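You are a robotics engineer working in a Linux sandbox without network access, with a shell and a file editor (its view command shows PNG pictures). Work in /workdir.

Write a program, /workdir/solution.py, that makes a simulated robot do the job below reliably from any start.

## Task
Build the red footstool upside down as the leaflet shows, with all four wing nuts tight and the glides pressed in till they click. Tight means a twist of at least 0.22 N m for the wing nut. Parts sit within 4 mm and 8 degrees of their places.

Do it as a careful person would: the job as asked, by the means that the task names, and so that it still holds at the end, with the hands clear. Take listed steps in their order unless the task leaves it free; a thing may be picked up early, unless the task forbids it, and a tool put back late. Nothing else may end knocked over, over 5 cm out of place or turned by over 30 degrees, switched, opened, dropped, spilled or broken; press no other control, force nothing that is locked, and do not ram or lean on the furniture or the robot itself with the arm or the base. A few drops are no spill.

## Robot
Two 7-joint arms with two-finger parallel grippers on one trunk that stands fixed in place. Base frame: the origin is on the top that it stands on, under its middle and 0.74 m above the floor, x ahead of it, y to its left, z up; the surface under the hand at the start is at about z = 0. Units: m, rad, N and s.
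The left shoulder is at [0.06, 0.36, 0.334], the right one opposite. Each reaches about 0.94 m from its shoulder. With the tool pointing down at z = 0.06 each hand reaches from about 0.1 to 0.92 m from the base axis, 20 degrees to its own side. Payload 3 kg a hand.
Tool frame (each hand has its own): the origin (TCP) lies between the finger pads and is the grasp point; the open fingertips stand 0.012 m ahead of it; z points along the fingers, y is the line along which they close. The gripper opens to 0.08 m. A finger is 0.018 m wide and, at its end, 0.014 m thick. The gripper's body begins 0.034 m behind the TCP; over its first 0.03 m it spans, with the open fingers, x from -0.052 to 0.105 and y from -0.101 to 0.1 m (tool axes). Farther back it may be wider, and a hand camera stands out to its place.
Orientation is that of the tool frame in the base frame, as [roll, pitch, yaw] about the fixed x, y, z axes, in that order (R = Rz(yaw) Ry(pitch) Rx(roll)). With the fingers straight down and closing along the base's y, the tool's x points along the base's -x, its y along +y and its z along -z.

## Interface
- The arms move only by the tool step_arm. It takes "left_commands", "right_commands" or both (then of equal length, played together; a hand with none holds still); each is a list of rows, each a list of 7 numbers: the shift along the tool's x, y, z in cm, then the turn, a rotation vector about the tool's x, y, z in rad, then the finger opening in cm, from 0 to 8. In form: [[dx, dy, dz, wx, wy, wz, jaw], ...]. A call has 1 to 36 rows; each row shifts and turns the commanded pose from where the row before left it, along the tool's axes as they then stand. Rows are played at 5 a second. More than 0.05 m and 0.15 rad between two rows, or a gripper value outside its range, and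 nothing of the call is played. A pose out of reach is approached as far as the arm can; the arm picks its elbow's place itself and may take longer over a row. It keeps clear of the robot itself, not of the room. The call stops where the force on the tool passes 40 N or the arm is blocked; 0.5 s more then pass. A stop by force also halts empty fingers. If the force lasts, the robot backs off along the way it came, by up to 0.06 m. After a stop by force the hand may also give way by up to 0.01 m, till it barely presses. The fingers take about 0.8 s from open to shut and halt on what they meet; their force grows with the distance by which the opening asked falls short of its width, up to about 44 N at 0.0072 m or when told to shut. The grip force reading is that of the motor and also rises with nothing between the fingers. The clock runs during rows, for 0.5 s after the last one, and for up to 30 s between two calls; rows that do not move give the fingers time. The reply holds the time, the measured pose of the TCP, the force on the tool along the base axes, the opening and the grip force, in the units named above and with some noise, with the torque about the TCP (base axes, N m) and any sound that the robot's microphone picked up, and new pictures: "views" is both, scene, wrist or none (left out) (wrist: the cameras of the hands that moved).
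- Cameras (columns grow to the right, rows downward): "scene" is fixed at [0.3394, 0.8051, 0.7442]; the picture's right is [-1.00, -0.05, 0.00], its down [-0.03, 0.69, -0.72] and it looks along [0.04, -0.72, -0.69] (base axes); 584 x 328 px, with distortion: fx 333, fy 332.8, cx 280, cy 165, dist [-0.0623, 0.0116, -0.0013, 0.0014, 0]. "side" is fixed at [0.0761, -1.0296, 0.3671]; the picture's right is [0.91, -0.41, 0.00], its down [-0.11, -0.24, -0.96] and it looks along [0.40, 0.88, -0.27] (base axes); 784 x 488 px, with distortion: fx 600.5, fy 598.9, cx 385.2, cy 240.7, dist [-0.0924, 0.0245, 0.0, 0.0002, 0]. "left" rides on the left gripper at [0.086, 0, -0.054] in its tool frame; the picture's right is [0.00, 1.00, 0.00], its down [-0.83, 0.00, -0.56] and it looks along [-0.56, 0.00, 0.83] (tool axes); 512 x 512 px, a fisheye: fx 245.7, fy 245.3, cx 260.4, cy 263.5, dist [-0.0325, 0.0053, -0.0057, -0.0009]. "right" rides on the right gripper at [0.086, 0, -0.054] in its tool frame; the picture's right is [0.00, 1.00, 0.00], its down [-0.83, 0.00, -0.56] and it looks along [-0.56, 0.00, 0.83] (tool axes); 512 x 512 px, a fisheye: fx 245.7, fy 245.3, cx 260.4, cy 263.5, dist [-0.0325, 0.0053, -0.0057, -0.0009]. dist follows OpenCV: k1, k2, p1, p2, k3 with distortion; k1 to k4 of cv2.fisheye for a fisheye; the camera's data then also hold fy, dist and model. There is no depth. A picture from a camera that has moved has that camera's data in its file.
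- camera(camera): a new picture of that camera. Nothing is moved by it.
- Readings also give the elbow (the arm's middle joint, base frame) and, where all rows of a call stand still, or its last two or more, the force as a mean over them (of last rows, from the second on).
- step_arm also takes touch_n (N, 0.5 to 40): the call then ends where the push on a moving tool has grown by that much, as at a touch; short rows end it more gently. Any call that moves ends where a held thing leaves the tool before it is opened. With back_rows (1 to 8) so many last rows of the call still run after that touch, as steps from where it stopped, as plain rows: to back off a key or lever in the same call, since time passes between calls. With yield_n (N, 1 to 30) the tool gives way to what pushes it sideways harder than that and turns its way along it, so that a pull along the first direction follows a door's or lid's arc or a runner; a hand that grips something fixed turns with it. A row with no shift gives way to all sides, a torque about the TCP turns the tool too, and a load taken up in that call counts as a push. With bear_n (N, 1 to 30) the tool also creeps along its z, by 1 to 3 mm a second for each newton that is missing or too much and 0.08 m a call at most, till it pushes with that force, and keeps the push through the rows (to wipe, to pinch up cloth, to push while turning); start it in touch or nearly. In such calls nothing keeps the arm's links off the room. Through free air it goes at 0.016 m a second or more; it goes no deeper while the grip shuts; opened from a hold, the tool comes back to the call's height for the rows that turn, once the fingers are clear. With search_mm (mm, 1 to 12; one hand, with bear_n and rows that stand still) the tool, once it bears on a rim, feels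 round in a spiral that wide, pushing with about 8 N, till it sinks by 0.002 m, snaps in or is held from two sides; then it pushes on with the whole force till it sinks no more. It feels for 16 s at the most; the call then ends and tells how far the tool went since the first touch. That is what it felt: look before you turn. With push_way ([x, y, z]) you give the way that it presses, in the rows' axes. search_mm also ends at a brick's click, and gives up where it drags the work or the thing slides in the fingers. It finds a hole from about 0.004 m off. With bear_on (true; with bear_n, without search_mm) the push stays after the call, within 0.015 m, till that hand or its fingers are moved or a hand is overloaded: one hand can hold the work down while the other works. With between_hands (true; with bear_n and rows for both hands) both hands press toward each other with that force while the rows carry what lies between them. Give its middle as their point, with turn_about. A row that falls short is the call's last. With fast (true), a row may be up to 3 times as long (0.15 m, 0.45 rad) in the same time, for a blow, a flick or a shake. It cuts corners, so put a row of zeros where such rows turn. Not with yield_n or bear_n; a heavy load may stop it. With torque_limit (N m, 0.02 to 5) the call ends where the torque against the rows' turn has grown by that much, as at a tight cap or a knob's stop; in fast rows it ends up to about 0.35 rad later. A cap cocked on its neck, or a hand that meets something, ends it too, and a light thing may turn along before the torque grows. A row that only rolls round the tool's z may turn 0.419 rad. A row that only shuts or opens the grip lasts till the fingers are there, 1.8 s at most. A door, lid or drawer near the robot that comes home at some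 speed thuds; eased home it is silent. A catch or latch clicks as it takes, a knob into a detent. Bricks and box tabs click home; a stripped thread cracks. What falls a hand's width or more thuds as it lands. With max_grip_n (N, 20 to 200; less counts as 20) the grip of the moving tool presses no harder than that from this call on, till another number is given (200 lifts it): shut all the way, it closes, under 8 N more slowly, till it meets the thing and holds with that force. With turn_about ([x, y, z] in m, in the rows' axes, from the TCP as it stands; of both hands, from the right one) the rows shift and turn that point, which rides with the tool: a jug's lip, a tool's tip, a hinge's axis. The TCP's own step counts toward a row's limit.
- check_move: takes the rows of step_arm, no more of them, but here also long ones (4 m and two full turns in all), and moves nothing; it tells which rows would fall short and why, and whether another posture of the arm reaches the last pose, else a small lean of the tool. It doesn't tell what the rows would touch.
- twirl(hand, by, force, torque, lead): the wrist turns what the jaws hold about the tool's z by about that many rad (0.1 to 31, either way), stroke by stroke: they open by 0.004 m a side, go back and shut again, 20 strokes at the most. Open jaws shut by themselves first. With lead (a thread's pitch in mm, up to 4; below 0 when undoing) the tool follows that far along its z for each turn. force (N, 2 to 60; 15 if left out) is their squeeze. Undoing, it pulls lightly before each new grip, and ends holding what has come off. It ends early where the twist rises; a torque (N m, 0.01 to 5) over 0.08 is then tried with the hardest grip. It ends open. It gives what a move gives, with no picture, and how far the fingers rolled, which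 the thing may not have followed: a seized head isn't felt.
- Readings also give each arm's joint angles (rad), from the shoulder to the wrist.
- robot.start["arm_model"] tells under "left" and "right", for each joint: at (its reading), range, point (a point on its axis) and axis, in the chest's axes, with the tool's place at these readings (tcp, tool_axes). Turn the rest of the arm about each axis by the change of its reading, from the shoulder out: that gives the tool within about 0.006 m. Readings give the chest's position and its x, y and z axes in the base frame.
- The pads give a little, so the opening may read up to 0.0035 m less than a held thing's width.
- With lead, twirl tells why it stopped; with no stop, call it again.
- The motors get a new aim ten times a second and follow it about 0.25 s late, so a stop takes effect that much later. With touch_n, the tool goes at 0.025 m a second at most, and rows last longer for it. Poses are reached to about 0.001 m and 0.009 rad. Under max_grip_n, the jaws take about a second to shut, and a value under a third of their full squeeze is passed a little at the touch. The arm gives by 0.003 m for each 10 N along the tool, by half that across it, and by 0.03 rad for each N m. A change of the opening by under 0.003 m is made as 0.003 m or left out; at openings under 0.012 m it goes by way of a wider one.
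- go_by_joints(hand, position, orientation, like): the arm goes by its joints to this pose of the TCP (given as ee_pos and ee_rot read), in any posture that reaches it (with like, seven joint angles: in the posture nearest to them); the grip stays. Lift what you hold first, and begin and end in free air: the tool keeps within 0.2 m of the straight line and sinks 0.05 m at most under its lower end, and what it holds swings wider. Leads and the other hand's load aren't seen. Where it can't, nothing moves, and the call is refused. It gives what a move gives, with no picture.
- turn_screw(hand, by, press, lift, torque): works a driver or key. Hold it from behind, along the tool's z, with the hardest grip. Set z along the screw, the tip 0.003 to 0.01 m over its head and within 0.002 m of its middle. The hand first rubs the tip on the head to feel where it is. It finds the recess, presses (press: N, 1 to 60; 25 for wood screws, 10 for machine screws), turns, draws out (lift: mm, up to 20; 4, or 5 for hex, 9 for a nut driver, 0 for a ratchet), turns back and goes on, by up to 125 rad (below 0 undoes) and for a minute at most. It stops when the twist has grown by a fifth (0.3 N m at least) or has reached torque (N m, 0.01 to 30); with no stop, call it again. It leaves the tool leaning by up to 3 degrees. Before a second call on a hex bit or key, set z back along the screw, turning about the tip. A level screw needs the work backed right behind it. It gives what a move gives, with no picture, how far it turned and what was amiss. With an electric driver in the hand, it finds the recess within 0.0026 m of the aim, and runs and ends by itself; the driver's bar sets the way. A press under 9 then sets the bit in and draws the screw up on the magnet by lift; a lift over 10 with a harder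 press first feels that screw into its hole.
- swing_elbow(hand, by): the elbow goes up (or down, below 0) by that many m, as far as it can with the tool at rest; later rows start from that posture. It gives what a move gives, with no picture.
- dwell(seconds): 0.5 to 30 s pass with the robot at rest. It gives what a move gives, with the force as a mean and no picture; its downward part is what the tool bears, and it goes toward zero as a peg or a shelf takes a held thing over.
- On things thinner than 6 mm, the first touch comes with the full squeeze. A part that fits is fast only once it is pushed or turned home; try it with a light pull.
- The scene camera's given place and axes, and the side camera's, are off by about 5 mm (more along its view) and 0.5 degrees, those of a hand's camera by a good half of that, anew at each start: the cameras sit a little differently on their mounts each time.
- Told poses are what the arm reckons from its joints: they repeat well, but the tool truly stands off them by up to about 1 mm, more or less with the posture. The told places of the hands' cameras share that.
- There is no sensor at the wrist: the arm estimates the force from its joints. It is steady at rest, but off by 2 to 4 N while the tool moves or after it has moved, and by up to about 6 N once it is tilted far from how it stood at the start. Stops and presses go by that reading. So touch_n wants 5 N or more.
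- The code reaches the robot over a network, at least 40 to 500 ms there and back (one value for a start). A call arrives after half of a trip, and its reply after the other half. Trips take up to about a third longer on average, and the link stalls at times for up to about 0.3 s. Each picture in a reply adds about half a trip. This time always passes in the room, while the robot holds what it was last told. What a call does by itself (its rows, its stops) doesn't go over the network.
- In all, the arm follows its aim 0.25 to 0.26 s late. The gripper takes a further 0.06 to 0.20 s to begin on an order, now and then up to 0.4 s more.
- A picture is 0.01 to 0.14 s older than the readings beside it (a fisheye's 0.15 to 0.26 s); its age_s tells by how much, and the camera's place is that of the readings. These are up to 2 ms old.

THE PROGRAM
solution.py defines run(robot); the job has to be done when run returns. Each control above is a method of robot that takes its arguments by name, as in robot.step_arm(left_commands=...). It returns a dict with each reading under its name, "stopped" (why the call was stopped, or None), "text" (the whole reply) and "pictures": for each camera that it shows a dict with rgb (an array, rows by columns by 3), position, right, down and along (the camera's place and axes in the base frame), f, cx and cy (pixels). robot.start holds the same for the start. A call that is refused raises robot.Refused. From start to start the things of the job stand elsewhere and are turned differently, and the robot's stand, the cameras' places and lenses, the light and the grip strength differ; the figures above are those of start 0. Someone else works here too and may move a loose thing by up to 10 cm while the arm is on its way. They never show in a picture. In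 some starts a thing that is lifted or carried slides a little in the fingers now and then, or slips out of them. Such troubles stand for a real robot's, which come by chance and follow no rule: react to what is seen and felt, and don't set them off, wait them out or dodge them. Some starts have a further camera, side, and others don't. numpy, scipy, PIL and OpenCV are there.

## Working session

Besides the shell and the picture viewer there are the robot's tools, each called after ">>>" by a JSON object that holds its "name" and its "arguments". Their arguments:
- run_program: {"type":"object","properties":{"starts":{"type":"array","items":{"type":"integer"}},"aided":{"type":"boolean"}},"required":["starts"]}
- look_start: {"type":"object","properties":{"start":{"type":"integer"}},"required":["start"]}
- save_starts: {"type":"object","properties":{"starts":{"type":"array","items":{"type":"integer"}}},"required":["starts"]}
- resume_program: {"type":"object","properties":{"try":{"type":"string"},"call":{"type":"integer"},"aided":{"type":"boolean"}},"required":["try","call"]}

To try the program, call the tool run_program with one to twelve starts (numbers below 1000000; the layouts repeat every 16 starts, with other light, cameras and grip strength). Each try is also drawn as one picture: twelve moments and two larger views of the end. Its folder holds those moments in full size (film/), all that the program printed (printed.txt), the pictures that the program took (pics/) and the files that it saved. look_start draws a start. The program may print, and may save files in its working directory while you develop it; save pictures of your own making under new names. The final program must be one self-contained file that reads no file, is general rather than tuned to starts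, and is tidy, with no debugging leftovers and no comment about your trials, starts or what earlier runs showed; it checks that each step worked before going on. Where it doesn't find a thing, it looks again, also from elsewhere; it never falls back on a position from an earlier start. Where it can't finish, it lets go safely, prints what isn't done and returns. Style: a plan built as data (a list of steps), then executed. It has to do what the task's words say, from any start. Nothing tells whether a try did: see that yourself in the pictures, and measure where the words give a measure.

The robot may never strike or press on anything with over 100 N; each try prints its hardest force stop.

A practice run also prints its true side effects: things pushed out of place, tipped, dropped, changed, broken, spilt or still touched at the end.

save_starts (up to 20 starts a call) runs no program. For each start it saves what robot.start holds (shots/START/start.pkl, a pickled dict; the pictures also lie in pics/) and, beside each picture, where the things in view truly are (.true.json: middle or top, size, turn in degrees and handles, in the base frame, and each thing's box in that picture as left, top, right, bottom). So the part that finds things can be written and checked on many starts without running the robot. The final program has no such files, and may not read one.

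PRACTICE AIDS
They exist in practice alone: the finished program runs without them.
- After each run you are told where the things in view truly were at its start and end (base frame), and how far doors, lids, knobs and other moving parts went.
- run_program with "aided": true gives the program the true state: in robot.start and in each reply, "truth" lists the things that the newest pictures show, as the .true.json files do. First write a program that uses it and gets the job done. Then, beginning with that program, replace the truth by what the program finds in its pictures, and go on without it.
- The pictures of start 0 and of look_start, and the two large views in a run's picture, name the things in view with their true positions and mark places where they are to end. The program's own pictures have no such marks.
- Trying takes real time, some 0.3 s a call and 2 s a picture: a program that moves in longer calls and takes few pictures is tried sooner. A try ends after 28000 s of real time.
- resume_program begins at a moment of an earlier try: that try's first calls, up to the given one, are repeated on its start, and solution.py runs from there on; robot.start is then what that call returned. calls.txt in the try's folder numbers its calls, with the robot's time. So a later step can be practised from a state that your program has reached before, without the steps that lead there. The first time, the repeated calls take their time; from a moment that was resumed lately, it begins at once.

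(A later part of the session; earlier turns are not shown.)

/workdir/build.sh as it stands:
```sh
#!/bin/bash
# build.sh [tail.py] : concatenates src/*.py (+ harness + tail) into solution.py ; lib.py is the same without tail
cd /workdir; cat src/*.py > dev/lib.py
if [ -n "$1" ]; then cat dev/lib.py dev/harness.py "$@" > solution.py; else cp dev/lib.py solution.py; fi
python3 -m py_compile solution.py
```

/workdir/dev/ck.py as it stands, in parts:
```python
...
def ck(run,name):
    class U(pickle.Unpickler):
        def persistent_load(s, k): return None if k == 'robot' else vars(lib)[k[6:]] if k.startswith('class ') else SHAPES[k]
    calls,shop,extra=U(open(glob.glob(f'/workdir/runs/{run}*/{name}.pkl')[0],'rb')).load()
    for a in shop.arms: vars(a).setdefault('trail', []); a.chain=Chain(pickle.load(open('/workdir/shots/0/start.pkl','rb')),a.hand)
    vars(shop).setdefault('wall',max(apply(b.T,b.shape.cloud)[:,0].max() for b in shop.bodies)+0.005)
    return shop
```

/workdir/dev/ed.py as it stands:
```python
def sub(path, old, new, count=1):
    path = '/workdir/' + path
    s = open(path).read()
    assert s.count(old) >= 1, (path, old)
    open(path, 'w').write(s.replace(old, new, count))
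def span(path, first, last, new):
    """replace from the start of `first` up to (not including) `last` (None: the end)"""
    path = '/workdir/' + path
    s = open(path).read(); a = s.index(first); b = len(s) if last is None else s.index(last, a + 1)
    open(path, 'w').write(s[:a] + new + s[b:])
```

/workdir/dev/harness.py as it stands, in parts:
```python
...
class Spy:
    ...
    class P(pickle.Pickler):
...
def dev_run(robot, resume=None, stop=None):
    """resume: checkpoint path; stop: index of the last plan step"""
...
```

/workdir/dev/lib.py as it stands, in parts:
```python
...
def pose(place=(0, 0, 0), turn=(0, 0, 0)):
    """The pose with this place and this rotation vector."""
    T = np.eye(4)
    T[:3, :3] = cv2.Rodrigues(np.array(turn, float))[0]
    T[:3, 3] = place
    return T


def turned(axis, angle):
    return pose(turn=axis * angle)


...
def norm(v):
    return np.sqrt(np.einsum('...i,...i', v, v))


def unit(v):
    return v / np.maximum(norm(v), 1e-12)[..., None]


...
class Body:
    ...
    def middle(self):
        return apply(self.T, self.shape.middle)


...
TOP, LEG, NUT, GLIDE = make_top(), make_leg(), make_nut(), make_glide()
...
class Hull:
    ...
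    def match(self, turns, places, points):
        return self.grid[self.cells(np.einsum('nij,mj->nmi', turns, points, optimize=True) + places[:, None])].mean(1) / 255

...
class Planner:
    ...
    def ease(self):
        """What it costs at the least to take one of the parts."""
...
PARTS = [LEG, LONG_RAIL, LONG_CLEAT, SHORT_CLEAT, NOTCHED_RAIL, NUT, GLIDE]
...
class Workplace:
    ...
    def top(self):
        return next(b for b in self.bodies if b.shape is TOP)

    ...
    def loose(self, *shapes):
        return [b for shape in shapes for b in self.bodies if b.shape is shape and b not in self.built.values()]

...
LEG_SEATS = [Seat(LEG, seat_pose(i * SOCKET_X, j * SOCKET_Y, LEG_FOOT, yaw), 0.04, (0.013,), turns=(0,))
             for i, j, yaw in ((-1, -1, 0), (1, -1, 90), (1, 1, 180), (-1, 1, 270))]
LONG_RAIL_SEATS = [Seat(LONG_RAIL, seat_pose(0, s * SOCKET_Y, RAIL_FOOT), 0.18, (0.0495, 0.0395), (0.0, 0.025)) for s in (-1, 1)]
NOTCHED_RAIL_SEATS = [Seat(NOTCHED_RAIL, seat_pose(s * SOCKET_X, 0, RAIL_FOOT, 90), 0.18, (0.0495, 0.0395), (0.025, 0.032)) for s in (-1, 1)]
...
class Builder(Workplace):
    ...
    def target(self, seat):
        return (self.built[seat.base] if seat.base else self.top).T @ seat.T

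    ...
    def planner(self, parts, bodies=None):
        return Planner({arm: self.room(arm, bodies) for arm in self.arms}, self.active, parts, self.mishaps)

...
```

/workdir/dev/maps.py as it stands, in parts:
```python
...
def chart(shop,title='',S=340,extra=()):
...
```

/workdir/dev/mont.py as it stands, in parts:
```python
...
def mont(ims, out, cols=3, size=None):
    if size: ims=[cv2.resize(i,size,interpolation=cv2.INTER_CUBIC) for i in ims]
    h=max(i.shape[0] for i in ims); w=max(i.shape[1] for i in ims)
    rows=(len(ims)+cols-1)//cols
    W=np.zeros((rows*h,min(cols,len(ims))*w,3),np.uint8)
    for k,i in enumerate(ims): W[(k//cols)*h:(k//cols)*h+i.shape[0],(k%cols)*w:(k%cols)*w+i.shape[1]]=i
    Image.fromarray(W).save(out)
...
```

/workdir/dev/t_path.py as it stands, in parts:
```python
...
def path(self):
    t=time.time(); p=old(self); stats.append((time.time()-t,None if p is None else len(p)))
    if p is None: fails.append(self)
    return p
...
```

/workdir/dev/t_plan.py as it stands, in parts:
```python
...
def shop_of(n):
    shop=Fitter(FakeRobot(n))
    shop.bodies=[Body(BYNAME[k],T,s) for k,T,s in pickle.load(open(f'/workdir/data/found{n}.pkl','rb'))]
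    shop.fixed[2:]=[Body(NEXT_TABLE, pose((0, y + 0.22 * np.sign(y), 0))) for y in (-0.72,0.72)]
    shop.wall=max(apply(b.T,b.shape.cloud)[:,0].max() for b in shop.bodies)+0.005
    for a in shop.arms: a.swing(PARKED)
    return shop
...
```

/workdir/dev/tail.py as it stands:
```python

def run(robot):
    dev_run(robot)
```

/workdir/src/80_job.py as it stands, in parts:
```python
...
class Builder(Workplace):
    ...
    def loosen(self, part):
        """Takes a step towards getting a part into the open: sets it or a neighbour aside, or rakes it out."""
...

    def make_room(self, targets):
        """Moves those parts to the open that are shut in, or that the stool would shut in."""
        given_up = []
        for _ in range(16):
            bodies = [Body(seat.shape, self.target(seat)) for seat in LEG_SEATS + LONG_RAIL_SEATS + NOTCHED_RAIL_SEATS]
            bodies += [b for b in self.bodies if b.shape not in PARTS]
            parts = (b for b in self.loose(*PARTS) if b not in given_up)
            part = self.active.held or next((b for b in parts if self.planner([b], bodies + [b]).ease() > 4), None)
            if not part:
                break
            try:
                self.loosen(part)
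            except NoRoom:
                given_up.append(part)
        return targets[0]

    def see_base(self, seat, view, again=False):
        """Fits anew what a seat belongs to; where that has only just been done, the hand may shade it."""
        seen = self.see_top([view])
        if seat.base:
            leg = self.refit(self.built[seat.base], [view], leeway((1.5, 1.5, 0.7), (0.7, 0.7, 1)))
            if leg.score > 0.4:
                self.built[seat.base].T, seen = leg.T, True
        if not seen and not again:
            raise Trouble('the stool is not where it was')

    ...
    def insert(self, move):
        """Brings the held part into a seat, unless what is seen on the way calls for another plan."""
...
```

```bash
cd /workdir; cat src/60_plan.py src/78_rake.py; grep -n "top True" runs/039_start104/log.txt | awk -F'moved' '{print $1, $2}' | awk '{l=$NF; if (l>0.8||l<-0.8) print}' | head
```

```text
# ---------------------------------------------------------------- grasps, and the choice of a way to move a part

class Grasp(NamedTuple):
    T: np.ndarray   # the tool's pose in the part's frame
    width: float
    cost: float = 0.0


SIGHT = unit(np.array([0.086, 0, -0.054]))  # from the grasp point to the camera
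TIPS = np.array([(-9, 0, 12), (9, 0, 12), (-9, 0, -8), (9, 0, -8)]) * MM


def grasps(rest, width, points, depths=(0,), yaws=(0, 180), steepest=70, floors=(1, 3), cost=0.0):
    """Grasps at points (x, z in mm) of a part that rests in this pose, raised to keep the fingertips over a floor."""
    out = []
    for (x, z), depth, yaw, pitch in itertools.product(points, depths, yaws, range(-steepest, steepest + 1, 10)):
        T = hand_down(apply(rest, (x * MM, 0, z * MM)), yaw * DEG, pitch * DEG) @ at(z=-depth)
        lifts = list(dict.fromkeys(max(0, floor - apply(T, TIPS)[:, 2].min() / MM) for floor in floors))
        out += [Grasp(inv(rest) @ raised(T, lift * MM), width * MM, cost + depth / 30 + abs(lift - lifts[0]) / 10) for lift in lifts]
    return out


def along(z, *xs):
    return [(x, z) for x in sorted({s * x for x in xs for s in (-1, 1)})]


def rail_grasps(rail, xs, end):
    upright, *flat, inverted = RESTS[rail]
    return grasps(upright, RAIL, along(41, *xs), (0, 5, 10), cost=0.3) + grasps(upright, RAIL, along(30, *xs[:2])) \
        + grasps(inverted, RAIL, along(8, 0, 35)) \
        + [g for rest in flat for g in grasps(rest, RAIL_TOP, along(RAIL_TOP / 2, xs[0], end))]


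def cleat_grasps(cleat, end):
    upright, *on_edge = RESTS[cleat]
    return grasps(upright, CLEAT, along(6, 0, 12, 20, 26, 32, end)) \
        + [g for rest in on_edge for g in grasps(rest, CLEAT_TOP, along(6, 0, end), (6,))]


def askew(*angles):
    return [half + s * a for a in angles for s in (-1, 1) for half in (0, 180)]


LYING = [resting(LEG, Y, 94.6) @ turned(Z, a * DEG) for a in (0, 90, 180, 270)]
GRASPS = {
    LEG: grasps(UPRIGHT, BEAD, [(0, 152)], (0, 4), ROUND, 90) + grasps(UPRIGHT, BEAD, [(0, 169)], (0, 5), ROUND, 90, cost=0.5)
    + grasps(UPRIGHT, 27, [(0, 100)], (0, 4), ROUND, 90, cost=0.1)
    + [g for rest in LYING for g in grasps(rest, BLOCK, [(0, 45)], (6, 18), steepest=50, cost=0.5)],
    LONG_RAIL: rail_grasps(LONG_RAIL, (0, 15, 22, 28, 35), 70),
    NOTCHED_RAIL: rail_grasps(NOTCHED_RAIL, (30, 40), 40) + [  # and those with which the camera passes over a leg
        Grasp(turned(Z, half) @ hand_down((-x * MM, 0, z * MM), 0, pitch * DEG), RAIL * MM, (z - 47) / 5) for half in (0, np.pi)
        for x, z, pitch in ((45, 47, 20), (45, 49, 20), (43, 49, 17), (41, 51, 15), (41, 53, 15), (36, 54, 10))],
    LONG_CLEAT: cleat_grasps(LONG_CLEAT, 95),
    SHORT_CLEAT: cleat_grasps(SHORT_CLEAT, 65),
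    NUT: grasps(UPRIGHT, 13.5, [(0, 7)]) + grasps(UPRIGHT, 13.5, [(0, 7)], yaws=askew(10, 20), cost=0.4)
    + grasps(UPRIGHT, 17, [(0, 7)], yaws=askew(33), steepest=30, cost=1.5)
    + [g for rest in RESTS[NUT] for g in grasps(rest, WINGS, [(0, 15)], yaws=(90, 270), cost=0.8)],
    GLIDE: grasps(UPRIGHT, CAP, [(0, 16)], (0, 4), steepest=90, floors=(12, 9))
    + grasps(RESTS[GLIDE][-1], CAP, [(0, 16)]) + grasps(RESTS[GLIDE][-1], STEM, [(0, 5)], floors=(11,), cost=0.3),
}
GRASPS[GLIDE] = [g._replace(cost=g.cost + 0.8 * (g.T[2, :3] @ SIGHT) ** 8) for g in GRASPS[GLIDE]]  # it is ill seen end on
HOVER = 0.065  # a part is looked at from this far above its grasp
REGRASP = 2.5  # what it costs to set a part down on the way


@dataclass(eq=False)
class Site:
    """A pose where a part is taken or left, the height from which the hand comes, and how far the part falls by itself."""
    T: np.ndarray
    high: float = HOVER
    drop: float = 0.0
    cost: float = 0.0
    body: Body = None
    seat: object = None
    slide: np.ndarray = None   # the part is moved on from here by that much, as a rake
    pushed: Body = None        # which pushes this part
    result: np.ndarray = None  # and leaves it in this pose


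class Stop(NamedTuple):
    """A site, and the posture above it from which a hand with a certain grasp comes down by high."""
    site: Site
    posture: np.ndarray
    high: float


class Move(NamedTuple):
    cost: float
    arm: Arm
    grasp: Grasp
    start: Stop
    goal: Stop


class Access:
    """What it costs each hand to come to each of some sites with each grasp: guessed at first, worked out on demand."""

    def __init__(self, planner, sites, spare):
        self.planner, self.sites, self.spare, self.stops = planner, sites, spare, {}
        self.cost = np.stack([self.guess(site) + site.cost for site in sites], -1)
        self.open = np.ones(self.cost.shape, np.float32)

    def guess(self, site):
        T, planner = raised(site.T, site.drop), self.planner
        if site.slide is None:
            return planner.guess(T, site.body and planner.skyline)
        swings = np.where(norm(planner.levers @ T[:2, :3].T) < 0.02, 0, np.inf)
        return np.float32(swings + np.max([planner.guess(pose(site.slide * share) @ T, planner.stout_skyline) for share in (0, 0.5, 1)], 0))

    def work_out(self, a, g, s):
        planner, site, grasp = self.planner, self.sites[s], self.planner.grasps[g]
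        arm, part = planner.arms[a], apply(raised(site.T, site.drop), planner.shape.cloud)
        T, opening = raised(site.T, site.drop) @ grasp.T, grasp.width + self.spare
        high = site.high - site.drop + max(0, part[:, 2].max() - T[2, 3] - 0.01) * (site.slide is None)
        hand, but = hand_solids(opening), [site.body] if site.body else planner.bodies
        key = T[:3].round(4).tobytes(), round(high, 3), opening, site.body
        if key not in planner.shafts:
            gaps = [hand.nearest(apply(inv(raised(T, h)), part)) for h in np.arange(0, high, 0.017)]
            clear = site.slide is not None or min(gaps) > min(0.001, gaps[0] - 0.0005 if grasp is planner.present else 1)
            planner.shafts[key] = planner.rooms[arm].shaft(T, high, hand_solids(opening, grasp.width), but) if clear else np.inf
        if planner.shafts[key] == np.inf:
            self.cost[:, g, s] = np.inf
            return 1
        if (arm, key) not in planner.postures:
            planner.postures[arm, key] = planner.rooms[arm].posture(T, high, hand, arm.q)
        cost, posture = planner.postures[arm, key]
        if site.slide is not None and cost < np.inf:
            room, poses = planner.rooms[arm], [pose(site.slide * share) @ T for share in np.linspace(0, 1, 5)]
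            poses, load = [raised(T, high / 2), *poses, raised(poses[-1], high)], planner.shape.solids.moved(inv(grasp.T))
            least = min(room.along(posture, poses, hand, load), *(room.around_tool(P, hand) - 0.008 for P in poses))
            cost += 2 * max(0, 1 - least / 0.02) ** 2 if least > 0.002 else np.inf
        self.cost[a, g, s] += cost + planner.shafts[key]
        self.open[a, g, s], self.stops[a, g, s] = 0, Stop(site, posture, high)
        return 5


class Planner:
    """Finds the hands and grasps that bring one of some like parts to a goal, if need be by setting it down in between."""

    def __init__(self, rooms, active, bodies, mishaps):
        self.rooms, self.arms, self.active, self.bodies, self.mishaps = rooms, list(rooms), active, bodies, mishaps
        self.shape, self.shafts, self.postures = bodies[0].shape, {}, {}
        others = [b for b in rooms[active].bodies if b not in bodies]
        self.skyline, self.stout_skyline = Skyline(others, self.arms), Skyline(others, self.arms, stout=True)
        self.present = Grasp(inv(active.in_hand), active.width + 0.001)
        self.grasps = GRASPS[self.shape] + [self.present] * bool(active.held)
        self.tools, widths, self.costs = map(np.array, zip(*self.grasps))
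        corners = {width: hand_solids(width + SPARE).corners for width in set(widths)}
        self.corners = np.float32(apply(self.tools, np.array([corners[width] for width in widths])))
        self.levers = self.shape.cloud.mean(0) - self.tools[:, :3, 3]
        self.first = Access(self, [Site(T, cost=0.3 * (1 - b.score), body=b) for b in bodies for T in twins(b)], SPARE)
        self.first.cost += [[[0.3 * (arm is not active)]] for arm in self.arms]
        if active.held:
            held = self.arms.index(active), len(self.grasps) - 1, 0
            self.first.cost[:] = np.inf
            self.first.cost[held], self.first.open[held], self.first.stops[held] = 0, 0, None

    def guess(self, T, skyline):
        """What each grasp of a part in this pose is likely to cost each hand, among the things of a skyline if one is given."""
        tools = T @ self.tools
        tilt = np.arccos(-tools[:, 2, 2].clip(-1, 1))
        cost = 0.6 * tilt + 0.4 * tilt ** 2 + 0.15 * (tools[:, 2, 0] < -0.4) + 3 * np.abs(tools[:, 2, 1]) + 8 * norm(self.levers @ T[:2, :3].T)
        for mishap in self.mishaps:
            cost += np.exp(-(norm(tools[:, :3, 3] - mishap[:3, 3]) / 0.015) ** 2 - ((tools - mishap)[:, :3, :3] ** 2).sum((1, 2)) / 0.3)
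        fine = (tilt < 1.7) & (np.abs(tools[:, 2, 1]) < 0.6)
        fine[fine] = (self.corners[fine] @ np.float32(T[2, :3])).min(1) + T[2, 3] > 0.0003
        if skyline:
            fine[fine] = skyline.clears(tools[fine], apply(T, self.corners[fine, -48:]))
        spans = np.array([norm(tools[:, :2, 3] - 0.2 * tools[:, :2, 2] - arm.chain.shoulder[:2]) for arm in self.arms])
        return np.float32(np.where(fine & (spans < 0.84), cost + np.abs(spans - 0.5) + 12 * (0.34 - spans).clip(0), np.inf))

    def ease(self):
        """What it costs at the least to take one of the parts."""
        for _ in range(400):
            costs = self.first.cost + self.costs[:, None] + 0.35 * self.first.open
            index = np.unravel_index(costs.argmin(), costs.shape)
            if costs[index] == np.inf or not self.first.open[index]:
                return costs[index]
            self.first.work_out(*index)
        return np.inf

    def cheapest(self, moves, doubt):
        """The cheapest chain of moves as far as is known, with doubt added for each end that is only guessed."""
        reach, trail = 0.0, []
        for take, leave in moves:
            taken = take.cost + doubt * take.open + reach
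            left = ((taken.min(2) + np.float32(self.costs))[..., None] + leave.cost + doubt * leave.open).reshape(-1, len(leave.sites))
            reach = left.min(0)
            trail.append((take, leave, taken, left))
        s, ends = reach.argmin(), []
        for take, leave, taken, left in trail[::-1]:
            a, g = np.unravel_index(left[:, s].argmin(), taken.shape[:2])
            ends = [(take, (a, g, taken[a, g].argmin())), (leave, (a, g, s))] + ends
            s = ends[0][1][2]
        return reach.min() + REGRASP * (len(moves) - 1), ends

    def route(self, moves, limit=np.inf):
        """The first move of a good chain, given as pairs of accesses for taking and leaving, or None."""
        effort = 0
        while effort < 4000:
            cost, ends = self.cheapest(moves, 0.35 + effort / 400)
            guessed = [(access, index) for access, index in ends[-1:] + ends[:-1] if access.open[index]]
            if cost - len(guessed) * effort / 400 >= limit:
                return None
            if not guessed:
                (take, start), (leave, goal) = ends[:2]
                return Move(cost, self.arms[start[0]], self.grasps[start[1]], take.stops[start], leave.stops[goal])
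            effort += guessed[0][0].work_out(*guessed[0][1])
        return None

    def best(self, goals, spots):
        """The first move towards one of the goals; spots gives the sites where the part may be set down."""
        last = Access(self, goals, LET_GO)
        move = self.route([(self.first, last)])
        sites = spots() if not move or move.cost > 2 * REGRASP + 1 else []
        if sites:
            down, up = Access(self, sites, LET_GO), Access(self, [Site(site.T) for site in sites], SPARE)
            move = self.route([(self.first, down), (up, last)], move.cost if move else np.inf) or move \
                or self.route([(self.first, down), (up, down), (up, last)])
        return move


# ---------------------------------------------------------------- raking a part out of a nook with the end of another

RAKES = {shape: resting(shape, Y, 90) for shape in (LONG_RAIL, LONG_CLEAT, SHORT_CLEAT)}


class Nook:
    """The pushes that bring a part which is shut in towards the open."""

    def __init__(self, planner):
        self.planner, self.part, self.room = planner, planner.bodies[0], planner.rooms[planner.active]
        self.skyline, self.centre = planner.stout_skyline, self.part.middle * (1, 1, 0)
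        self.taken = Skyline([b for b in self.room.bodies if b is not self.part], []).full > 0.003
        self.bases = Skyline([], planner.arms).full > 0
        self.taken |= ndimage.binary_erosion(self.bases, iterations=6)
        self.taken[:self.skyline.cells(-0.03 * X)[0]] = True
        self.tall, self.cloud = self.skyline.distances(0.04).clip(max=0.12), apply(self.part.T, self.part.shape.cloud)
        self.pushes = sorted(self.useful_pushes(), key=lambda push: push[0])[:60]

    def clash(self, shift, way):
        """On how many cells of the map the part runs into things as it is shifted along a way."""
        points = apply(shift, self.cloud)
        cells = self.skyline.cells(points[(points - self.cloud) @ way >= 0])
        return len(np.unique(np.ravel_multi_index(cells, Skyline.SIZE)[self.taken[cells]]))

    def hardship(self, shift):
        """How hard the part is to take after a shift, and how far from the open: the more and the cheaper the grasps, the less."""
        costs = [self.planner.guess(T, self.skyline) + self.planner.costs for T in twins(Body(self.part.shape, shift @ self.part.T))[:12]]
        room = self.tall[self.skyline.cells(apply(shift, self.cloud))]
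        return -np.log(np.exp(-np.array(costs)).sum() + 1e-4) - 25 * (room.mean() + room.max())

    def useful_pushes(self):
        """For each its cost, its way, where across and along that it meets the part, its length, and where it leaves the part."""
        local, radius = self.cloud - self.centre, self.part.shape.radius
        axis, hardship, clash = np.linalg.svd(local[:, :2], False)[2][0], self.hardship(np.eye(4)), self.clash(np.eye(4), X)
        for way in apply(turned(Z, np.arctan2(axis[1], axis[0])), ring(4 if radius > 0.03 else 24)):
            across = np.cross(Z, way)
            half = np.abs(local @ across).max() - 0.015
            for aside in np.linspace(-half, half, 7) if half > 0.02 else [0]:
                behind = (local[np.abs(local @ across - aside) < 0.005] @ way).min(initial=0)
                point, swing = self.centre + across * aside + way * behind, -aside / (aside ** 2 + behind ** 2 + radius ** 2 / 3)
                for length in (0.025, 0.045, 0.07, 0.1, 0.14):
                    shifts = [pose(point + way * s, Z * swing * s) @ pose(-point) for s in np.arange(length, 0, -0.015)]
                    if max(self.clash(shift, way) for shift in shifts) > clash + 2 or abs(swing * length) > 0.6:
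                        break
                    gain = hardship - self.hardship(shifts[0])
                    if gain > 0.6:
                        yield 20 - gain + 25 * length, way, aside, behind, length, shifts[0] @ self.part.T

    def sites(self, rake):
        """Where a rake that hangs end down has room to come down behind the part and to push it."""
        local = self.cloud - self.centre
        for (cost, way, aside, behind, length, result), quarter in itertools.product(self.pushes, range(0, 360, 90)):
            T, across = laid(rake, RAKES[rake], (0, 0), np.arctan2(way[1], way[0]) / DEG + quarter), np.cross(Z, way)
            depth, width = (apply(T, rake.solids.corners) @ np.column_stack([way, across])).max(0)
            middle = aside + np.sign(aside) * (width - 0.005)
            start = (local[np.abs(local @ across - middle) < width + 0.004] @ way).min() - 0.005
            T, slide = pose(self.centre + across * middle + way * (start - depth)) @ T, way * (length + behind - start)
            poses = [pose(slide * share + 0.004 * Z) @ T for share in np.linspace(0, 1, int(length / 0.03) + 2)]
            if not self.bases[self.skyline.cells(apply(np.array(poses), rake.solids.corners))].any() \
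                    and all(self.room.around_tool(P, rake.solids, [self.part], FAR) > 0.003 for P in poses):
                yield Site(T, 0.07, 0.004, cost + 150 * max(0, 0.014 - width), slide=slide, pushed=self.part, result=result)
865:  top True at [329.28  47.8    0.62]   [-10.19  10.     0.63] -4.2
1130:  top True at [338.11  63.     0.94]   [ 7.63 -6.25  0.93] -3.1
1198:  top True at [331.06  57.42   0.72]   [-6.28 -5.97  0.77] -2.0
```

```bash
cd /workdir; cat dev/ck.py dev/maps.py; cat dev/t_push.py | head -50
```

```text
import sys; sys.path.insert(0,'/workdir/dev')
from dv import *
import glob
SHAPES = {k: v for k, v in vars(lib).items() if isinstance(v, Shape)}
SHAPES.update({f'{k}{i}': s for k, v in list(vars(lib).items()) if k.endswith('_SEATS') for i, s in enumerate(v)})
def ck(run,name):
    class U(pickle.Unpickler):
        def persistent_load(s, k): return None if k == 'robot' else vars(lib)[k[6:]] if k.startswith('class ') else SHAPES[k]
    calls,shop,extra=U(open(glob.glob(f'/workdir/runs/{run}*/{name}.pkl')[0],'rb')).load()
    for a in shop.arms: vars(a).setdefault('trail', []); a.chain=Chain(pickle.load(open('/workdir/shots/0/start.pkl','rb')),a.hand)
    vars(shop).setdefault('wall',max(apply(b.T,b.shape.cloud)[:,0].max() for b in shop.bodies)+0.005)
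    return shop
import sys; sys.path.insert(0,'/workdir/dev')
from t_plan import *
def chart(shop,title='',S=340,extra=()):
    im=np.full((int(0.85*S),int(1.4*S),3),235,np.uint8)
    px=lambda p: np.int32(np.stack([(0.7-p[...,1])*S,(0.72-p[...,0])*S],-1))
    for y in (0.36,-0.36): cv2.circle(im,tuple(px(np.array([0.06,y])).tolist()),int(0.07*S),(90,90,90),-1)
    col={'red':(200,40,40),'wood':(190,140,70),'brass':(0,130,0),'white':(40,40,220),None:(90,90,90)}
    for b in shop.things:
        c=apply(b.T,b.shape.cloud); c=c[c[:,2]<0.25]
        for p in px(c): cv2.circle(im,tuple(p.tolist()),1,(150,150,150) if b.shape in (PLATE,BAR,LEAFLET) else (120,60,0) if b.shape is LEG else (220,160,0) if b.shape in (LONG_CLEAT,SHORT_CLEAT) else col[b.shape.colour],-1)
    for c,k in extra:
        for p in px(c): cv2.circle(im,tuple(p.tolist()),1,k,-1)
    cv2.putText(im,title,(3,16),0,0.6,(0,0,0)); return im
if __name__=='__main__':
    mont([chart(shop_of(int(n)),n,S=440) for n in sys.argv[1:]],"/workdir/pics/tmp.png",3)
import sys; sys.path.insert(0,'/workdir/dev')
from t_plan import *
def fake(shop,log):
    def take(m):
        arm,b=m.arm,m.start.site.body; b.T=m.start.site.T
        arm.fingers(m.grasp.width+SPARE); shop.travel(arm,m.start.posture)
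        arm.fingers(m.grasp.width); arm.held,arm.in_hand=b,inv(m.grasp.T); b.T=arm.T@arm.in_hand
        s=m.goal.site; log.append(f'{"aside" if s.slide is None else "rake"} {b.shape.name} {m.start.site.T[:2,3].round(2)} {describe(m)} -> {s.T[:2,3].round(2)}'+('' if s.slide is None else f' by {(s.slide[:2]*1000).round()} result {s.result[:2,3].round(2)} turn {gap(shop.now.T,s.result)[1]/DEG:.0f}')+f' t{time.time()-t0:.0f}')
        return True
    def set_down(m):
        arm=m.arm; b=arm.held; shop.travel(arm,m.goal.posture); arm.held=None; b.T=m.goal.site.T; arm.fingers(m.grasp.width+LET_GO)
    def loosen(part,old=shop.loosen):
        shop.now=part; log.append(f'loosen {part.shape.name} {part.middle[:2].round(2)}')
        try: old(part)
        except NoRoom as e: log.append(f'!!{e}'); raise
    t0=time.time()
    shop.take,shop.set_down,shop.loosen=take,set_down,loosen
    shop.look=lambda arm:None; shop.see_held=lambda *a:1; shop.review=lambda *a:None
def move(arm,goal,*a,**k):
    q=arm.chain.follow(arm.q,[between(arm.T,goal,s) for s in (.25,.5,.75,1)])[0][-1]; c=arm.ceiling; arm.swing(q); arm.ceiling=c; return {'stopped':None}
Arm.move=move
def room_made(shop):
    log=[]; fake(shop,log)
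    for _ in range(4):
        try: shop.make_room([TOP]); break
        except Trouble as e: log.append(f'!!{e}')
    return log
if __name__=='__main__':
  for n in map(int,sys.argv[1:]):
    t=time.time(); log=room_made(shop_of(n)); print(n,f'{time.time()-t:.0f}s','\n    '.join(log),flush=True)
```

```bash
cd /workdir; sed -n 837,866p runs/039_start104/log.txt | cut -c1-170; echo; sed -n 1108,1131p runs/039_start104/log.txt | cut -c1-170; cd dev; cat > /tmp/t.py <<'E'
from ck import *
from maps import chart
a,b=ck('039_start104','s8_4'),ck('039_start104','s10_3')
mont([chart(a,'s8_4',S=560),chart(b,'s10_3',S=560)],'/workdir/pics/tmp.png',2)
for s in (a,b):
    for g in s.loose(GLIDE): print(g.middle.round(3), s.planner([g]).ease())
s=ck('039_start104','s1_1')
bodies=[Body(seat.shape, s.target(seat)) for seat in LEG_SEATS + LONG_RAIL_SEATS + NOTCHED_RAIL_SEATS]+[b for b in s.bodies if b.shape not in PARTS]
for g in s.loose(GLIDE): print(g.middle.round(3), s.planner([g],bodies+[g]).ease())
E
OMP_NUM_THREADS=1 PYTHONPATH=. python3 /tmp/t.py
```

```text
#520 t1300.2 l step_ar left_=1 p [337.  -19.4 262.2] F [-1.4 -0.6 -0.2] M [-0.26  0.09  0.16] w0.0 g20.7  
#521 t1306.3 l go_by_j  p [353.7 -35.1 264.2] F [-1.5 -0.1 -0.8] M [-0.2   0.03 -0.03] w0.0 g20.4  
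-- prepare l0.0 y-2 p7 n12 z139 (1.0s)
#522 t1307.5 l step_ar left_=2 views=wrist p [353.7 -35.  264.1] F [-1.5 -0.2 -0.8] M [-0.19  0.02 -0.02] w0.0 g20.3  
  top True at [338.95  37.35   0.06] moved [ 0.12 -0.62  0.01] -0.0
#523 t1309.3 l step_ar left_=1 p [354.  -36.1 264. ] F [-1.4 -0.7 -0.7] M [-0.17  0.12  0.08] w0.0 g20.5  
#524 t1313.5 l step_ar left_=17 touch=10.083838842436268 p [353.3 -36.5 179.6] F [-0.3 -0.6 -1.8] M [-0.4   0.05  0.11] w0.0 g20.5  
#525 t1314.8 l step_ar left_=2 views=wrist p [353.2 -36.5 179.7] F [-0.3 -0.7 -1.9] M [-0.4   0.05  0.11] w0.0 g20.4  
  top True at [339.19  37.75  -0.01] moved [ 0.21  0.36 -0.07] 0.1
  nut wing nut score 0.72 at [336.79 -19.99 122.62] yaw -93.0 tilt 0.0 moved [-0.01  0.12  0.66] [  0.    -0.01 179.17]
#526 t1317.4 l step_ar left_=3 touch=10.083838842436268 p [352.9 -35.9 169.7] F [-1.7 -2.  -0.5] M [-0.06 -0.05  0.09] w0.0 g19.9  
#527 t1318.5 l step_ar left_=1 touch=10.083838842436268 p [354.4 -36.  168.3] F [-0.5 -1.  -1. ] M [-0.29  0.06  0.06] w0.0 g20.9  
#528 t1320.5 l step_ar left_=6 touch=10.083838842436268 p [354.8 -35.1 138.3] F [-2.7 -1.4 -1.5] M [-0.16 -0.09  0.26] w0.0 g20.7  
#529 t1334.1 l step_ar left_=36 touch=10 p [326.3 -41.7 138.6] F [ 0.2 -3.3 -1.7] M [-0.06  0.24 -0.06] w0.0 g20.9  
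#530 t1338.8 l step_ar left_=12 touch=10 p [354.2  -9.  138.5] F [-0.7 -1.  -2.1] M [-0.14  0.13  0.13] w0.0 g20.9 stopped in row 11 (left hand): TOUCH 
#531 t1340.0 l step_ar left_=2 p [352.2  -0.  139.1] F [-0.8 -2.5 -1.2] M [ 0.01 -0.03  0.26] w0.0 g20.4  
#532 t1342.7 l step_ar left_=5 touch=10 p [348.3 -41.1 138.7] F [1.2 0.7 0.4] M [-0.18  0.22  0.02] w0.0 g20.1  
#533 t1356.3 l step_ar left_=36 touch=10 p [320.1 -35.4 138.3] F [ 0.9 -3.2 -1. ] M [0.01 0.27 0.09] w0.0 g20.5  
#534 t1361.7 l step_ar left_=12 touch=10 p [348.6 -40.9 138.7] F [ 0.6  0.1 -2.8] M [-0.17 -0.15  0.07] w0.0 g20.1  
#535 t1363.7 l step_ar left_=36 touch=10 p [330.2 -42.5 139.7] F [-1.1 -1.4 -2.4] M [-0.24 -0.04  0.2 ] w0.0 g20.3 stopped in row 4 (left hand): TOUCH 
#536 t1365.6 l step_ar left_=4 p [348.9 -42.5 139.3] F [-0.5 -2.7 -2.9] M [0.01 0.1  0.13] w0.0 g20.7  
#537 t1369.0 l step_ar left_=6 touch=10 p [320.4 -15.3 139.6] F [-1.2 -2.2 -2.2] M [0.04 0.07 0.09] w0.0 g20.6 stopped in row 6 (left hand): TOUCH 
#538 t1370.7 l step_ar left_=4 p [320.8 -35.1 139. ] F [-1.  -0.9 -2.3] M [-0.17  0.09  0.14] w0.0 g20.5  
#539 t1372.8 l step_ar left_=6 p [320.8 -35.3 194.8] F [-2.1 -2.1 -3.7] M [-0.18  0.1  -0.2 ] w0.0 g20.8  
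#540 t1373.8 l step_ar left_=1 p [320.  -35.8 193.8] F [-1.9 -1.9 -3.5] M [-0.17 -0.13 -0.14] w0.0 g20.5  
#541 t1375.1 l step_ar left_=2 views=wrist p [320.  -35.7 193.7] F [-1.8 -1.9 -3.5] M [-0.16 -0.12 -0.15] w0.0 g20.1  
#542 t1377.2 l step_ar left_=5 p [320.2 -35.5 264.8] F [-1.6 -2.9 -1.6] M [-0.01  0.    0.14] w0.0 g20.6  
#543 t1378.6 l step_ar left_=2 views=wrist p [320.3 -35.5 264.6] F [-1.6 -2.9 -1.6] M [-0.02  0.01  0.13] w0.0 g19.4  
  top True at [329.28  47.8    0.62] moved [-10.19  10.     0.63] -4.2
  nut wing nut score 0.14 at [322.39 -10.25 115.04] yaw 67.5 tilt 0.3 moved [ 0.52  0.24 -1.49] [  0.07  -0.   164.66]

#707 t1736.3 r step_ar right=3 p [337.1 127.1 141.3] F [0.  0.7 1.1] M [-0.01 -0.06  0.38] w42.3 g0.0  
#708 t1737.7 r step_ar right=3 p [337.1 127.1 141.2] F [0.  0.7 1. ] M [ 0.01 -0.06  0.38] w42.3 g0.0  
  twist 2 [0.38 0.01] w42.3
#709 t1739.2 r step_ar right=1 max_g=27 p [333.9 130.  141.8] F [-6.7  8.1  2.6] M [-0.01 -0.24  0.3 ] w9.0 g25.6  
#710 t1740.7 r step_ar right=3 p [338.7 126.8 142.1] F [-4.8  6.5  4.3] M [ 0.03 -0.15  0.2 ] w9.0 g25.9  
  twist 1 [0.20 0.08] w9.0
#711 t1742.2 r step_ar right=3 p [338.7 126.7 142.1] F [-4.8  6.6  4.2] M [ 0.03 -0.16  0.2 ] w9.0 g26.3  
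#712 t1743.6 r step_ar right=3 p [338.8 126.7 142.1] F [-4.7  6.4  4.2] M [ 0.03 -0.16  0.19] w9.0 g25.3  
#713 t1745.0 r step_ar right=3 p [338.8 126.7 142.1] F [-4.8  6.3  4.3] M [ 0.02 -0.17  0.19] w9.0 g26.3  
#714 t1746.5 r step_ar right=3 p [338.8 126.7 142.1] F [-4.7  6.3  4.3] M [ 0.01 -0.17  0.2 ] w9.0 g25.7  
  twist 4 [0.20 0.08] w9.0
#715 t1748.2 r step_ar right=1 p [338.8 126.7 142.1] F [-1.5 -0.6  0.4] M [ 0.02 -0.13  0.08] w42.0 g0.0  
#716 t1749.7 r step_ar right=3 p [338.7 126.7 142.1] F [-1.5 -0.6  0.4] M [ 0.03 -0.13  0.08] w42.0 g0.1  
#717 t1751.1 r step_ar right=3 p [338.7 126.7 142.1] F [-1.5 -0.5  0.4] M [ 0.02 -0.13  0.09] w42.0 g0.2  
#718 t1752.5 r step_ar right=3 p [338.7 126.7 142.1] F [-1.4 -0.5  0.4] M [ 0.02 -0.12  0.08] w42.0 g0.0  
#719 t1753.9 r step_ar right=3 p [338.7 126.7 142.1] F [-1.5 -0.6  0.5] M [ 0.02 -0.12  0.07] w42.0 g0.1  
  twist 4 [0.08 0.02] w42.0
#720 t1755.9 r step_ar right=6 p [340.6 123.8 195.4] F [-0.5  2.1  0.4] M [-0.2  -0.11  0.04] w42.0 g0.1  
#721 t1756.9 r step_ar right=1 p [336.3 127.2 195.6] F [-1.6  1.3 -0.2] M [-0.07 -0.21  0.13] w42.0 g0.1  
#722 t1758.2 r step_ar right=2 views=wrist p [336.4 127.2 195.7] F [-0.9  1.5  0. ] M [-0.06 -0.15  0.14] w42.0 g0.1  
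#723 t1760.2 r step_ar right=5 p [336.6 127.7 267.4] F [-2.2 -0.1  1.1] M [-0.14 -0.23 -0.02] w42.0 g0.0  
#724 t1761.4 r step_ar right=2 views=wrist p [336.6 127.7 267.2] F [-2.3 -0.1  1.2] M [-0.14 -0.24 -0.02] w42.0 g0.1  
  top True at [338.11  63.     0.94] moved [ 7.63 -6.25  0.93] -3.1
  nut wing nut score 0.49 at [347.68 120.24 117.05] yaw -44.2 tilt 0.1 moved [-0.27 -0.09 -0.87] [-0.01 -0.04 -1.42]Traceback (most recent call last):
  File "/tmp/t.py", line 1, in <module>
    from ck import *
  File "/workdir/dev/ck.py", line 2, in <module>
    from dv import *
  File "/workdir/dev/dv.py", line 1, in <module>
    import sys, pickle, json, time, types, numpy as np, cv2
ModuleNotFoundError: No module named 'cv2'
```

View /workdir/pics/tmp.png

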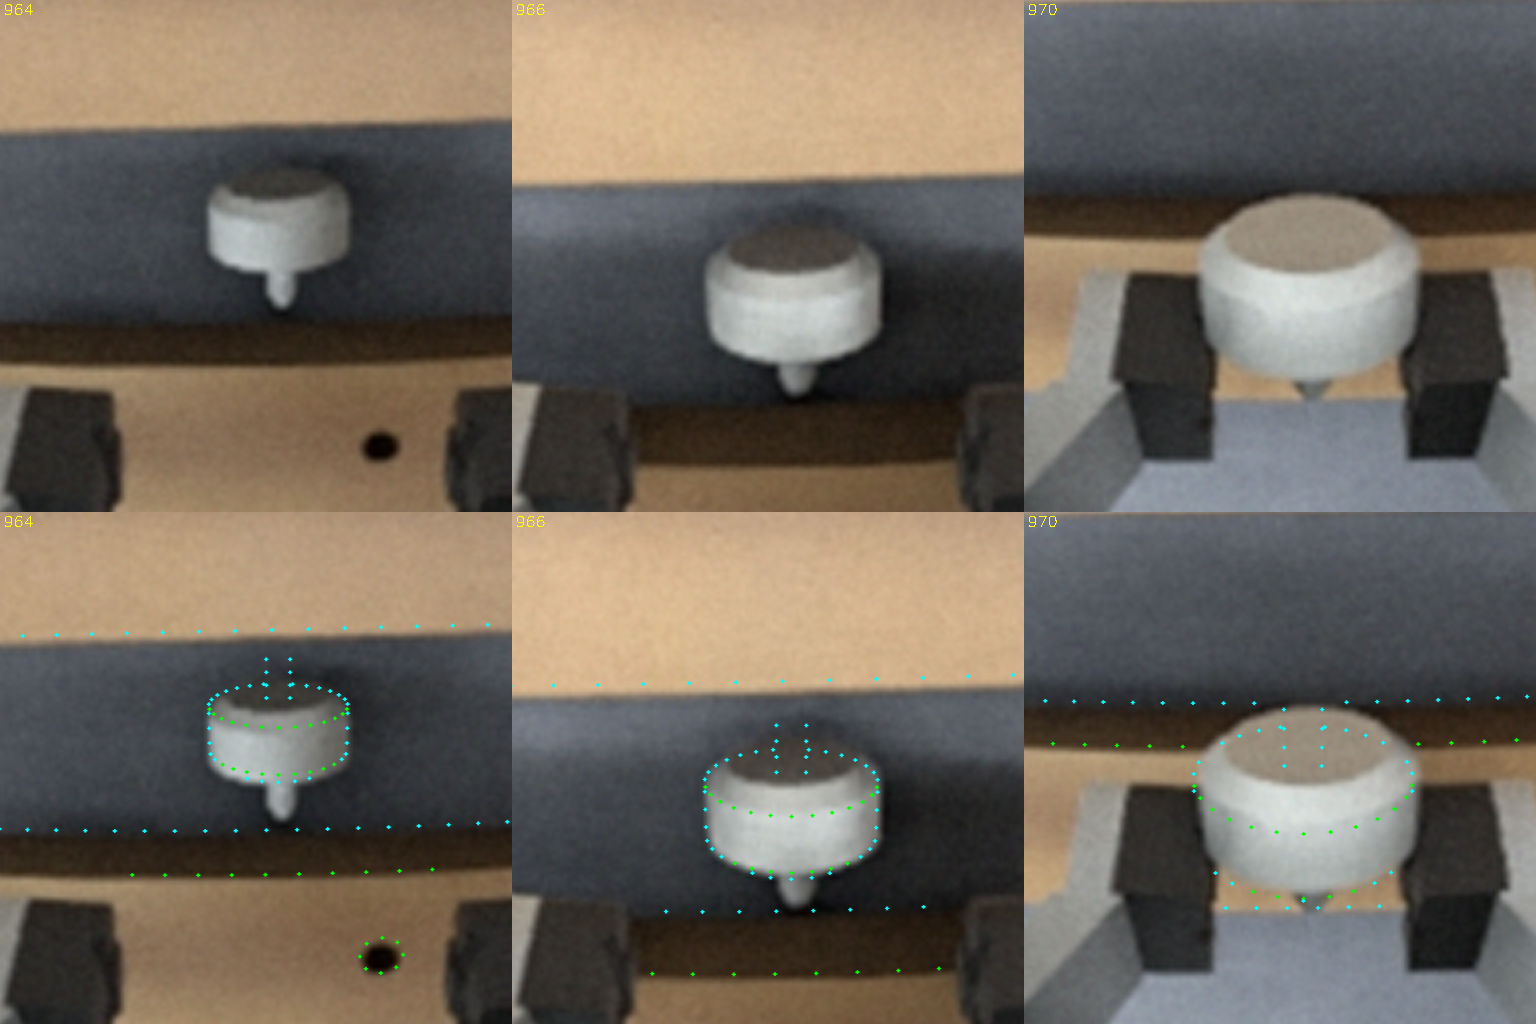

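```bash
cd /workdir/dev; sed -i '1i import sys; sys.path.insert(0,"/workdir/dev")' /tmp/t.py; OMP_NUM_THREADS=1 python3 /tmp/t.py; python3 - <<'E'
import glob,re,numpy as np
for f in sorted(glob.glob('/workdir/runs/03[6-9]*/log.txt')):
    step=0; P=[]; yaw=0; big=[]
    for l in open(f):
        m=re.match(r'== saved s(\d+)_(\d)',l)
        if m: step=(int(m[1]),int(m[2]))
        m=re.match(r'  top True at \[(.*?)\] moved \[(.*?)\] (\S+)',l)
        if m:
            P.append(np.array(m[1].split(),float)); yaw+=float(m[3]); d=np.linalg.norm(np.array(m[2].split(),float)[:2])
            if d>3 or abs(float(m[3]))>1.2: big.append(f'{step}:{d:.0f}mm/{m[3]}')
    if P: print(f.split('/')[-2],f'{np.linalg.norm((P[-1]-P[0])[:2]):.0f}mm {yaw:.1f}deg',*big)
E
```

```text
[0.152 0.169 0.011] 0.5868223289956989
[0.543 0.291 0.011] 0.2732083777894916
[0.122 0.003 0.011] 1.3486430430922192
[0.104 0.235 0.011] 2.163630135856944
[0.122 0.003 0.011] inf
[0.152 0.169 0.011] 0.5870343427171649
[0.543 0.291 0.011] 0.2553068975915851
[0.122 0.003 0.011] 1.3235474610838573
[0.104 0.235 0.011] 2.163370259605723
036_start49 6mm -3.4deg (8, 2):7mm/-2.4
036_start51 2mm -1.4deg
036_start54 1mm 0.2deg
036_start56 1mm -0.1deg
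036_start60 2mm 0.2deg
036_start79 0mm 0.0deg
037_start67 2mm -0.2deg
037_start70 3mm -0.4deg
037_start72 5mm -1.5deg (9, 1):3mm/1.1 (9, 2):6mm/-1.5
037_start74 22mm -1.7deg (9, 1):7mm/-2.2 (9, 2):13mm/0.6
037_start76 2mm 0.2deg
037_start95 4mm -0.9deg (8, 4):6mm/-1.9 (9, 2):5mm/0.9
038_start105 3mm -0.5deg (9, 1):4mm/-0.1
038_start107 7mm -1.2deg (9, 1):3mm/0.9 (9, 2):4mm/-0.7 (9, 3):5mm/-1.2
038_start109 3mm -0.0deg
038_start97 5mm -2.6deg (9, 1):8mm/-0.7 (9, 3):3mm/-0.7
038_start99 3mm -0.9deg
039_start100 8mm -0.6deg (8, 4):4mm/1.0 (9, 2):6mm/-0.5 (9, 3):3mm/-0.7
039_start104 15mm -8.5deg (8, 4):14mm/-4.2 (8, 4):18mm/-0.0 (9, 1):10mm/-3.1 (9, 2):9mm/-2.0 (9, 3):6mm/0.7
039_start111 1mm -2.7deg (8, 4):4mm/-1.2
039_start115 5mm -1.6deg (9, 3):5mm/-0.2
039_start122 16mm 2.2deg (8, 4):8mm/-1.0 (9, 1):6mm/2.0 (9, 3):7mm/0.8
039_start124 0mm -0.2deg
```

View /workdir/pics/tmp.png

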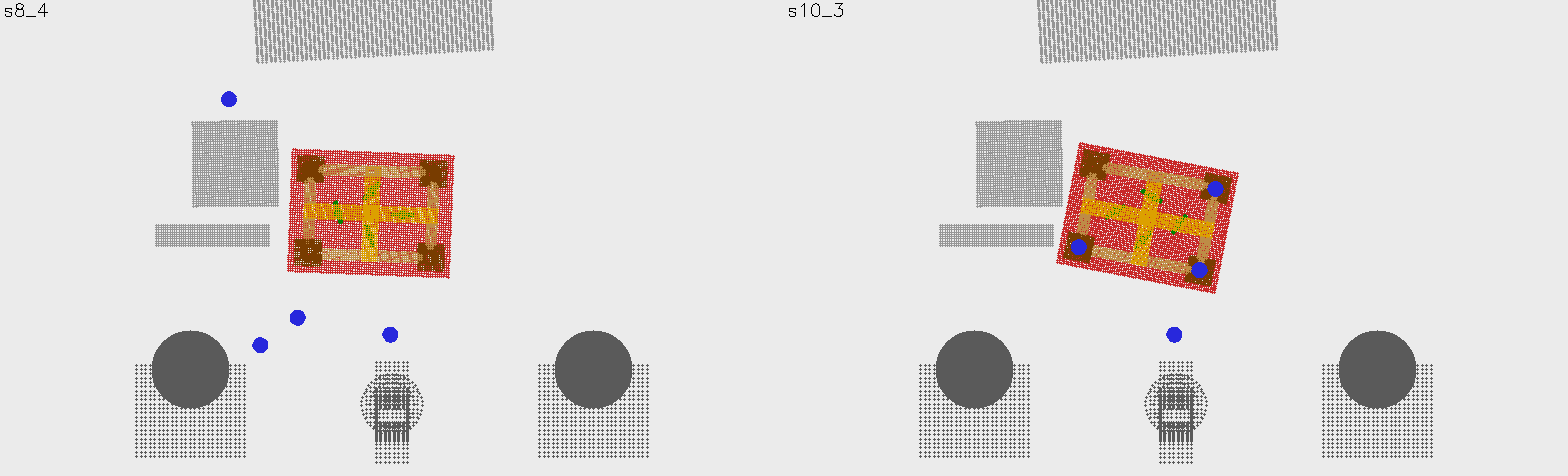

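```bash
cd /workdir/dev; cat > /tmp/e.py <<'E'
from ed import *
span('src/80_job.py','    def make_room(self, targets):','    def see_base(','''    def shut_in(self, part):
        """Whether a part will be hard to take once the stool stands, which may creep towards a glide as the nuts are turned."""
        stool = [Body(seat.shape, self.target(seat)) for seat in LEG_SEATS + LONG_RAIL_SEATS + NOTCHED_RAIL_SEATS]
        creep = pose(unit((part.middle - self.top.middle) * (1, 1, 0)) * 0.03)
        stool += [Body(b.shape, creep @ b.T) for b in stool + [self.top] if part.shape is GLIDE]
        return self.planner([part], stool + [b for b in self.bodies if b.shape not in PARTS] + [part]).ease() > 4

    def make_room(self, targets):
        """Moves those parts to the open that are shut in, or that the stool would shut in."""
        given_up = []
        for _ in range(16):
            part = self.active.held or next((b for b in self.loose(*PARTS) if b not in given_up and self.shut_in(b)), None)
            if not part:
                break
            try:
                self.loosen(part)
            except NoRoom:
                given_up.append(part)
        return targets[0]

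''')
E
PYTHONPATH=.:$PYTHONPATH python3 /tmp/e.py; cd ..; ./build.sh dev/tail.py; cd dev; cat both.sh; cat > /tmp/t.py <<'E'
import sys; sys.path.insert(0,"/workdir/dev")
from t_plan import *
for n in map(int,sys.argv[1:]):
    s=shop_of(n); out=[]
    for g in s.loose(GLIDE):
        base=[Body(seat.shape, s.target(seat)) for seat in LEG_SEATS + LONG_RAIL_SEATS + NOTCHED_RAIL_SEATS]
        e=[]
        for c in (0,0.02,0.03,0.04):
            creep = pose(unit((g.middle - s.top.middle) * (1, 1, 0)) * c)
            e.append(s.planner([g],base+[Body(b.shape,creep@b.T) for b in base+[s.top] if c]+[b for b in s.bodies if b.shape not in PARTS]+[g]).ease())
        if max(e)>3: out.append(f'{g.middle[:2].round(2)} {np.round(e,1)} now {s.planner([g]).ease():.1f}')
    print(n,*out,sep='\n   ',flush=True)
E
T=500 ./both.sh /tmp/t.py
```

```text
#!/bin/bash
# both.sh script.py : runs it on the 16 layouts in two halves
cd /workdir/dev; export OMP_NUM_THREADS=1
timeout ${T:-570} python3 $1 0 1 2 3 4 5 6 7 > /tmp/a.txt 2>&1 & timeout ${T:-570} python3 $1 8 9 10 11 12 13 14 15 > /tmp/b.txt 2>&1; wait; cat /tmp/a.txt /tmp/b.txt
0
1
   [ 0.15 -0.  ] [1.7 inf inf inf] now 0.5
2
3
   [ 0.17 -0.08] [0.6 0.6 1.9 inf] now inf
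4
5
   [0.35 0.15] [ 1. inf inf inf] now 1.1
6
7
   [0.46 0.26] [0.8 inf inf inf] now 1.3
   [0.21 0.25] [0.8 inf inf inf] now 1.1
8
   [0.12 0.  ] [1.3 2.6 inf inf] now 1.1
9
10
11
   [0.15 0.45] [3.3 3.3 3.3 3.3] now 3.3
12
   [0.18 0.27] [inf inf inf inf] now inf
13
   [ 0.2  -0.03] [0.5 0.8 2.1 inf] now 0.5
14
   [0.53 0.04] [1.4 inf inf inf] now 0.4
15
   [0.13 0.01] [inf inf inf inf] now 0.8
   [0.29 0.15] [1.2 1.6 inf inf] now 1.1
```

```bash
cd /workdir; cat > dev/tail_r.py <<'E'

def run(robot):
    dev_run(robot, resume='/workdir/runs/039_start111/s11_2.pkl')
E
./build.sh dev/tail_r.py; nproc
```

```text
2
```

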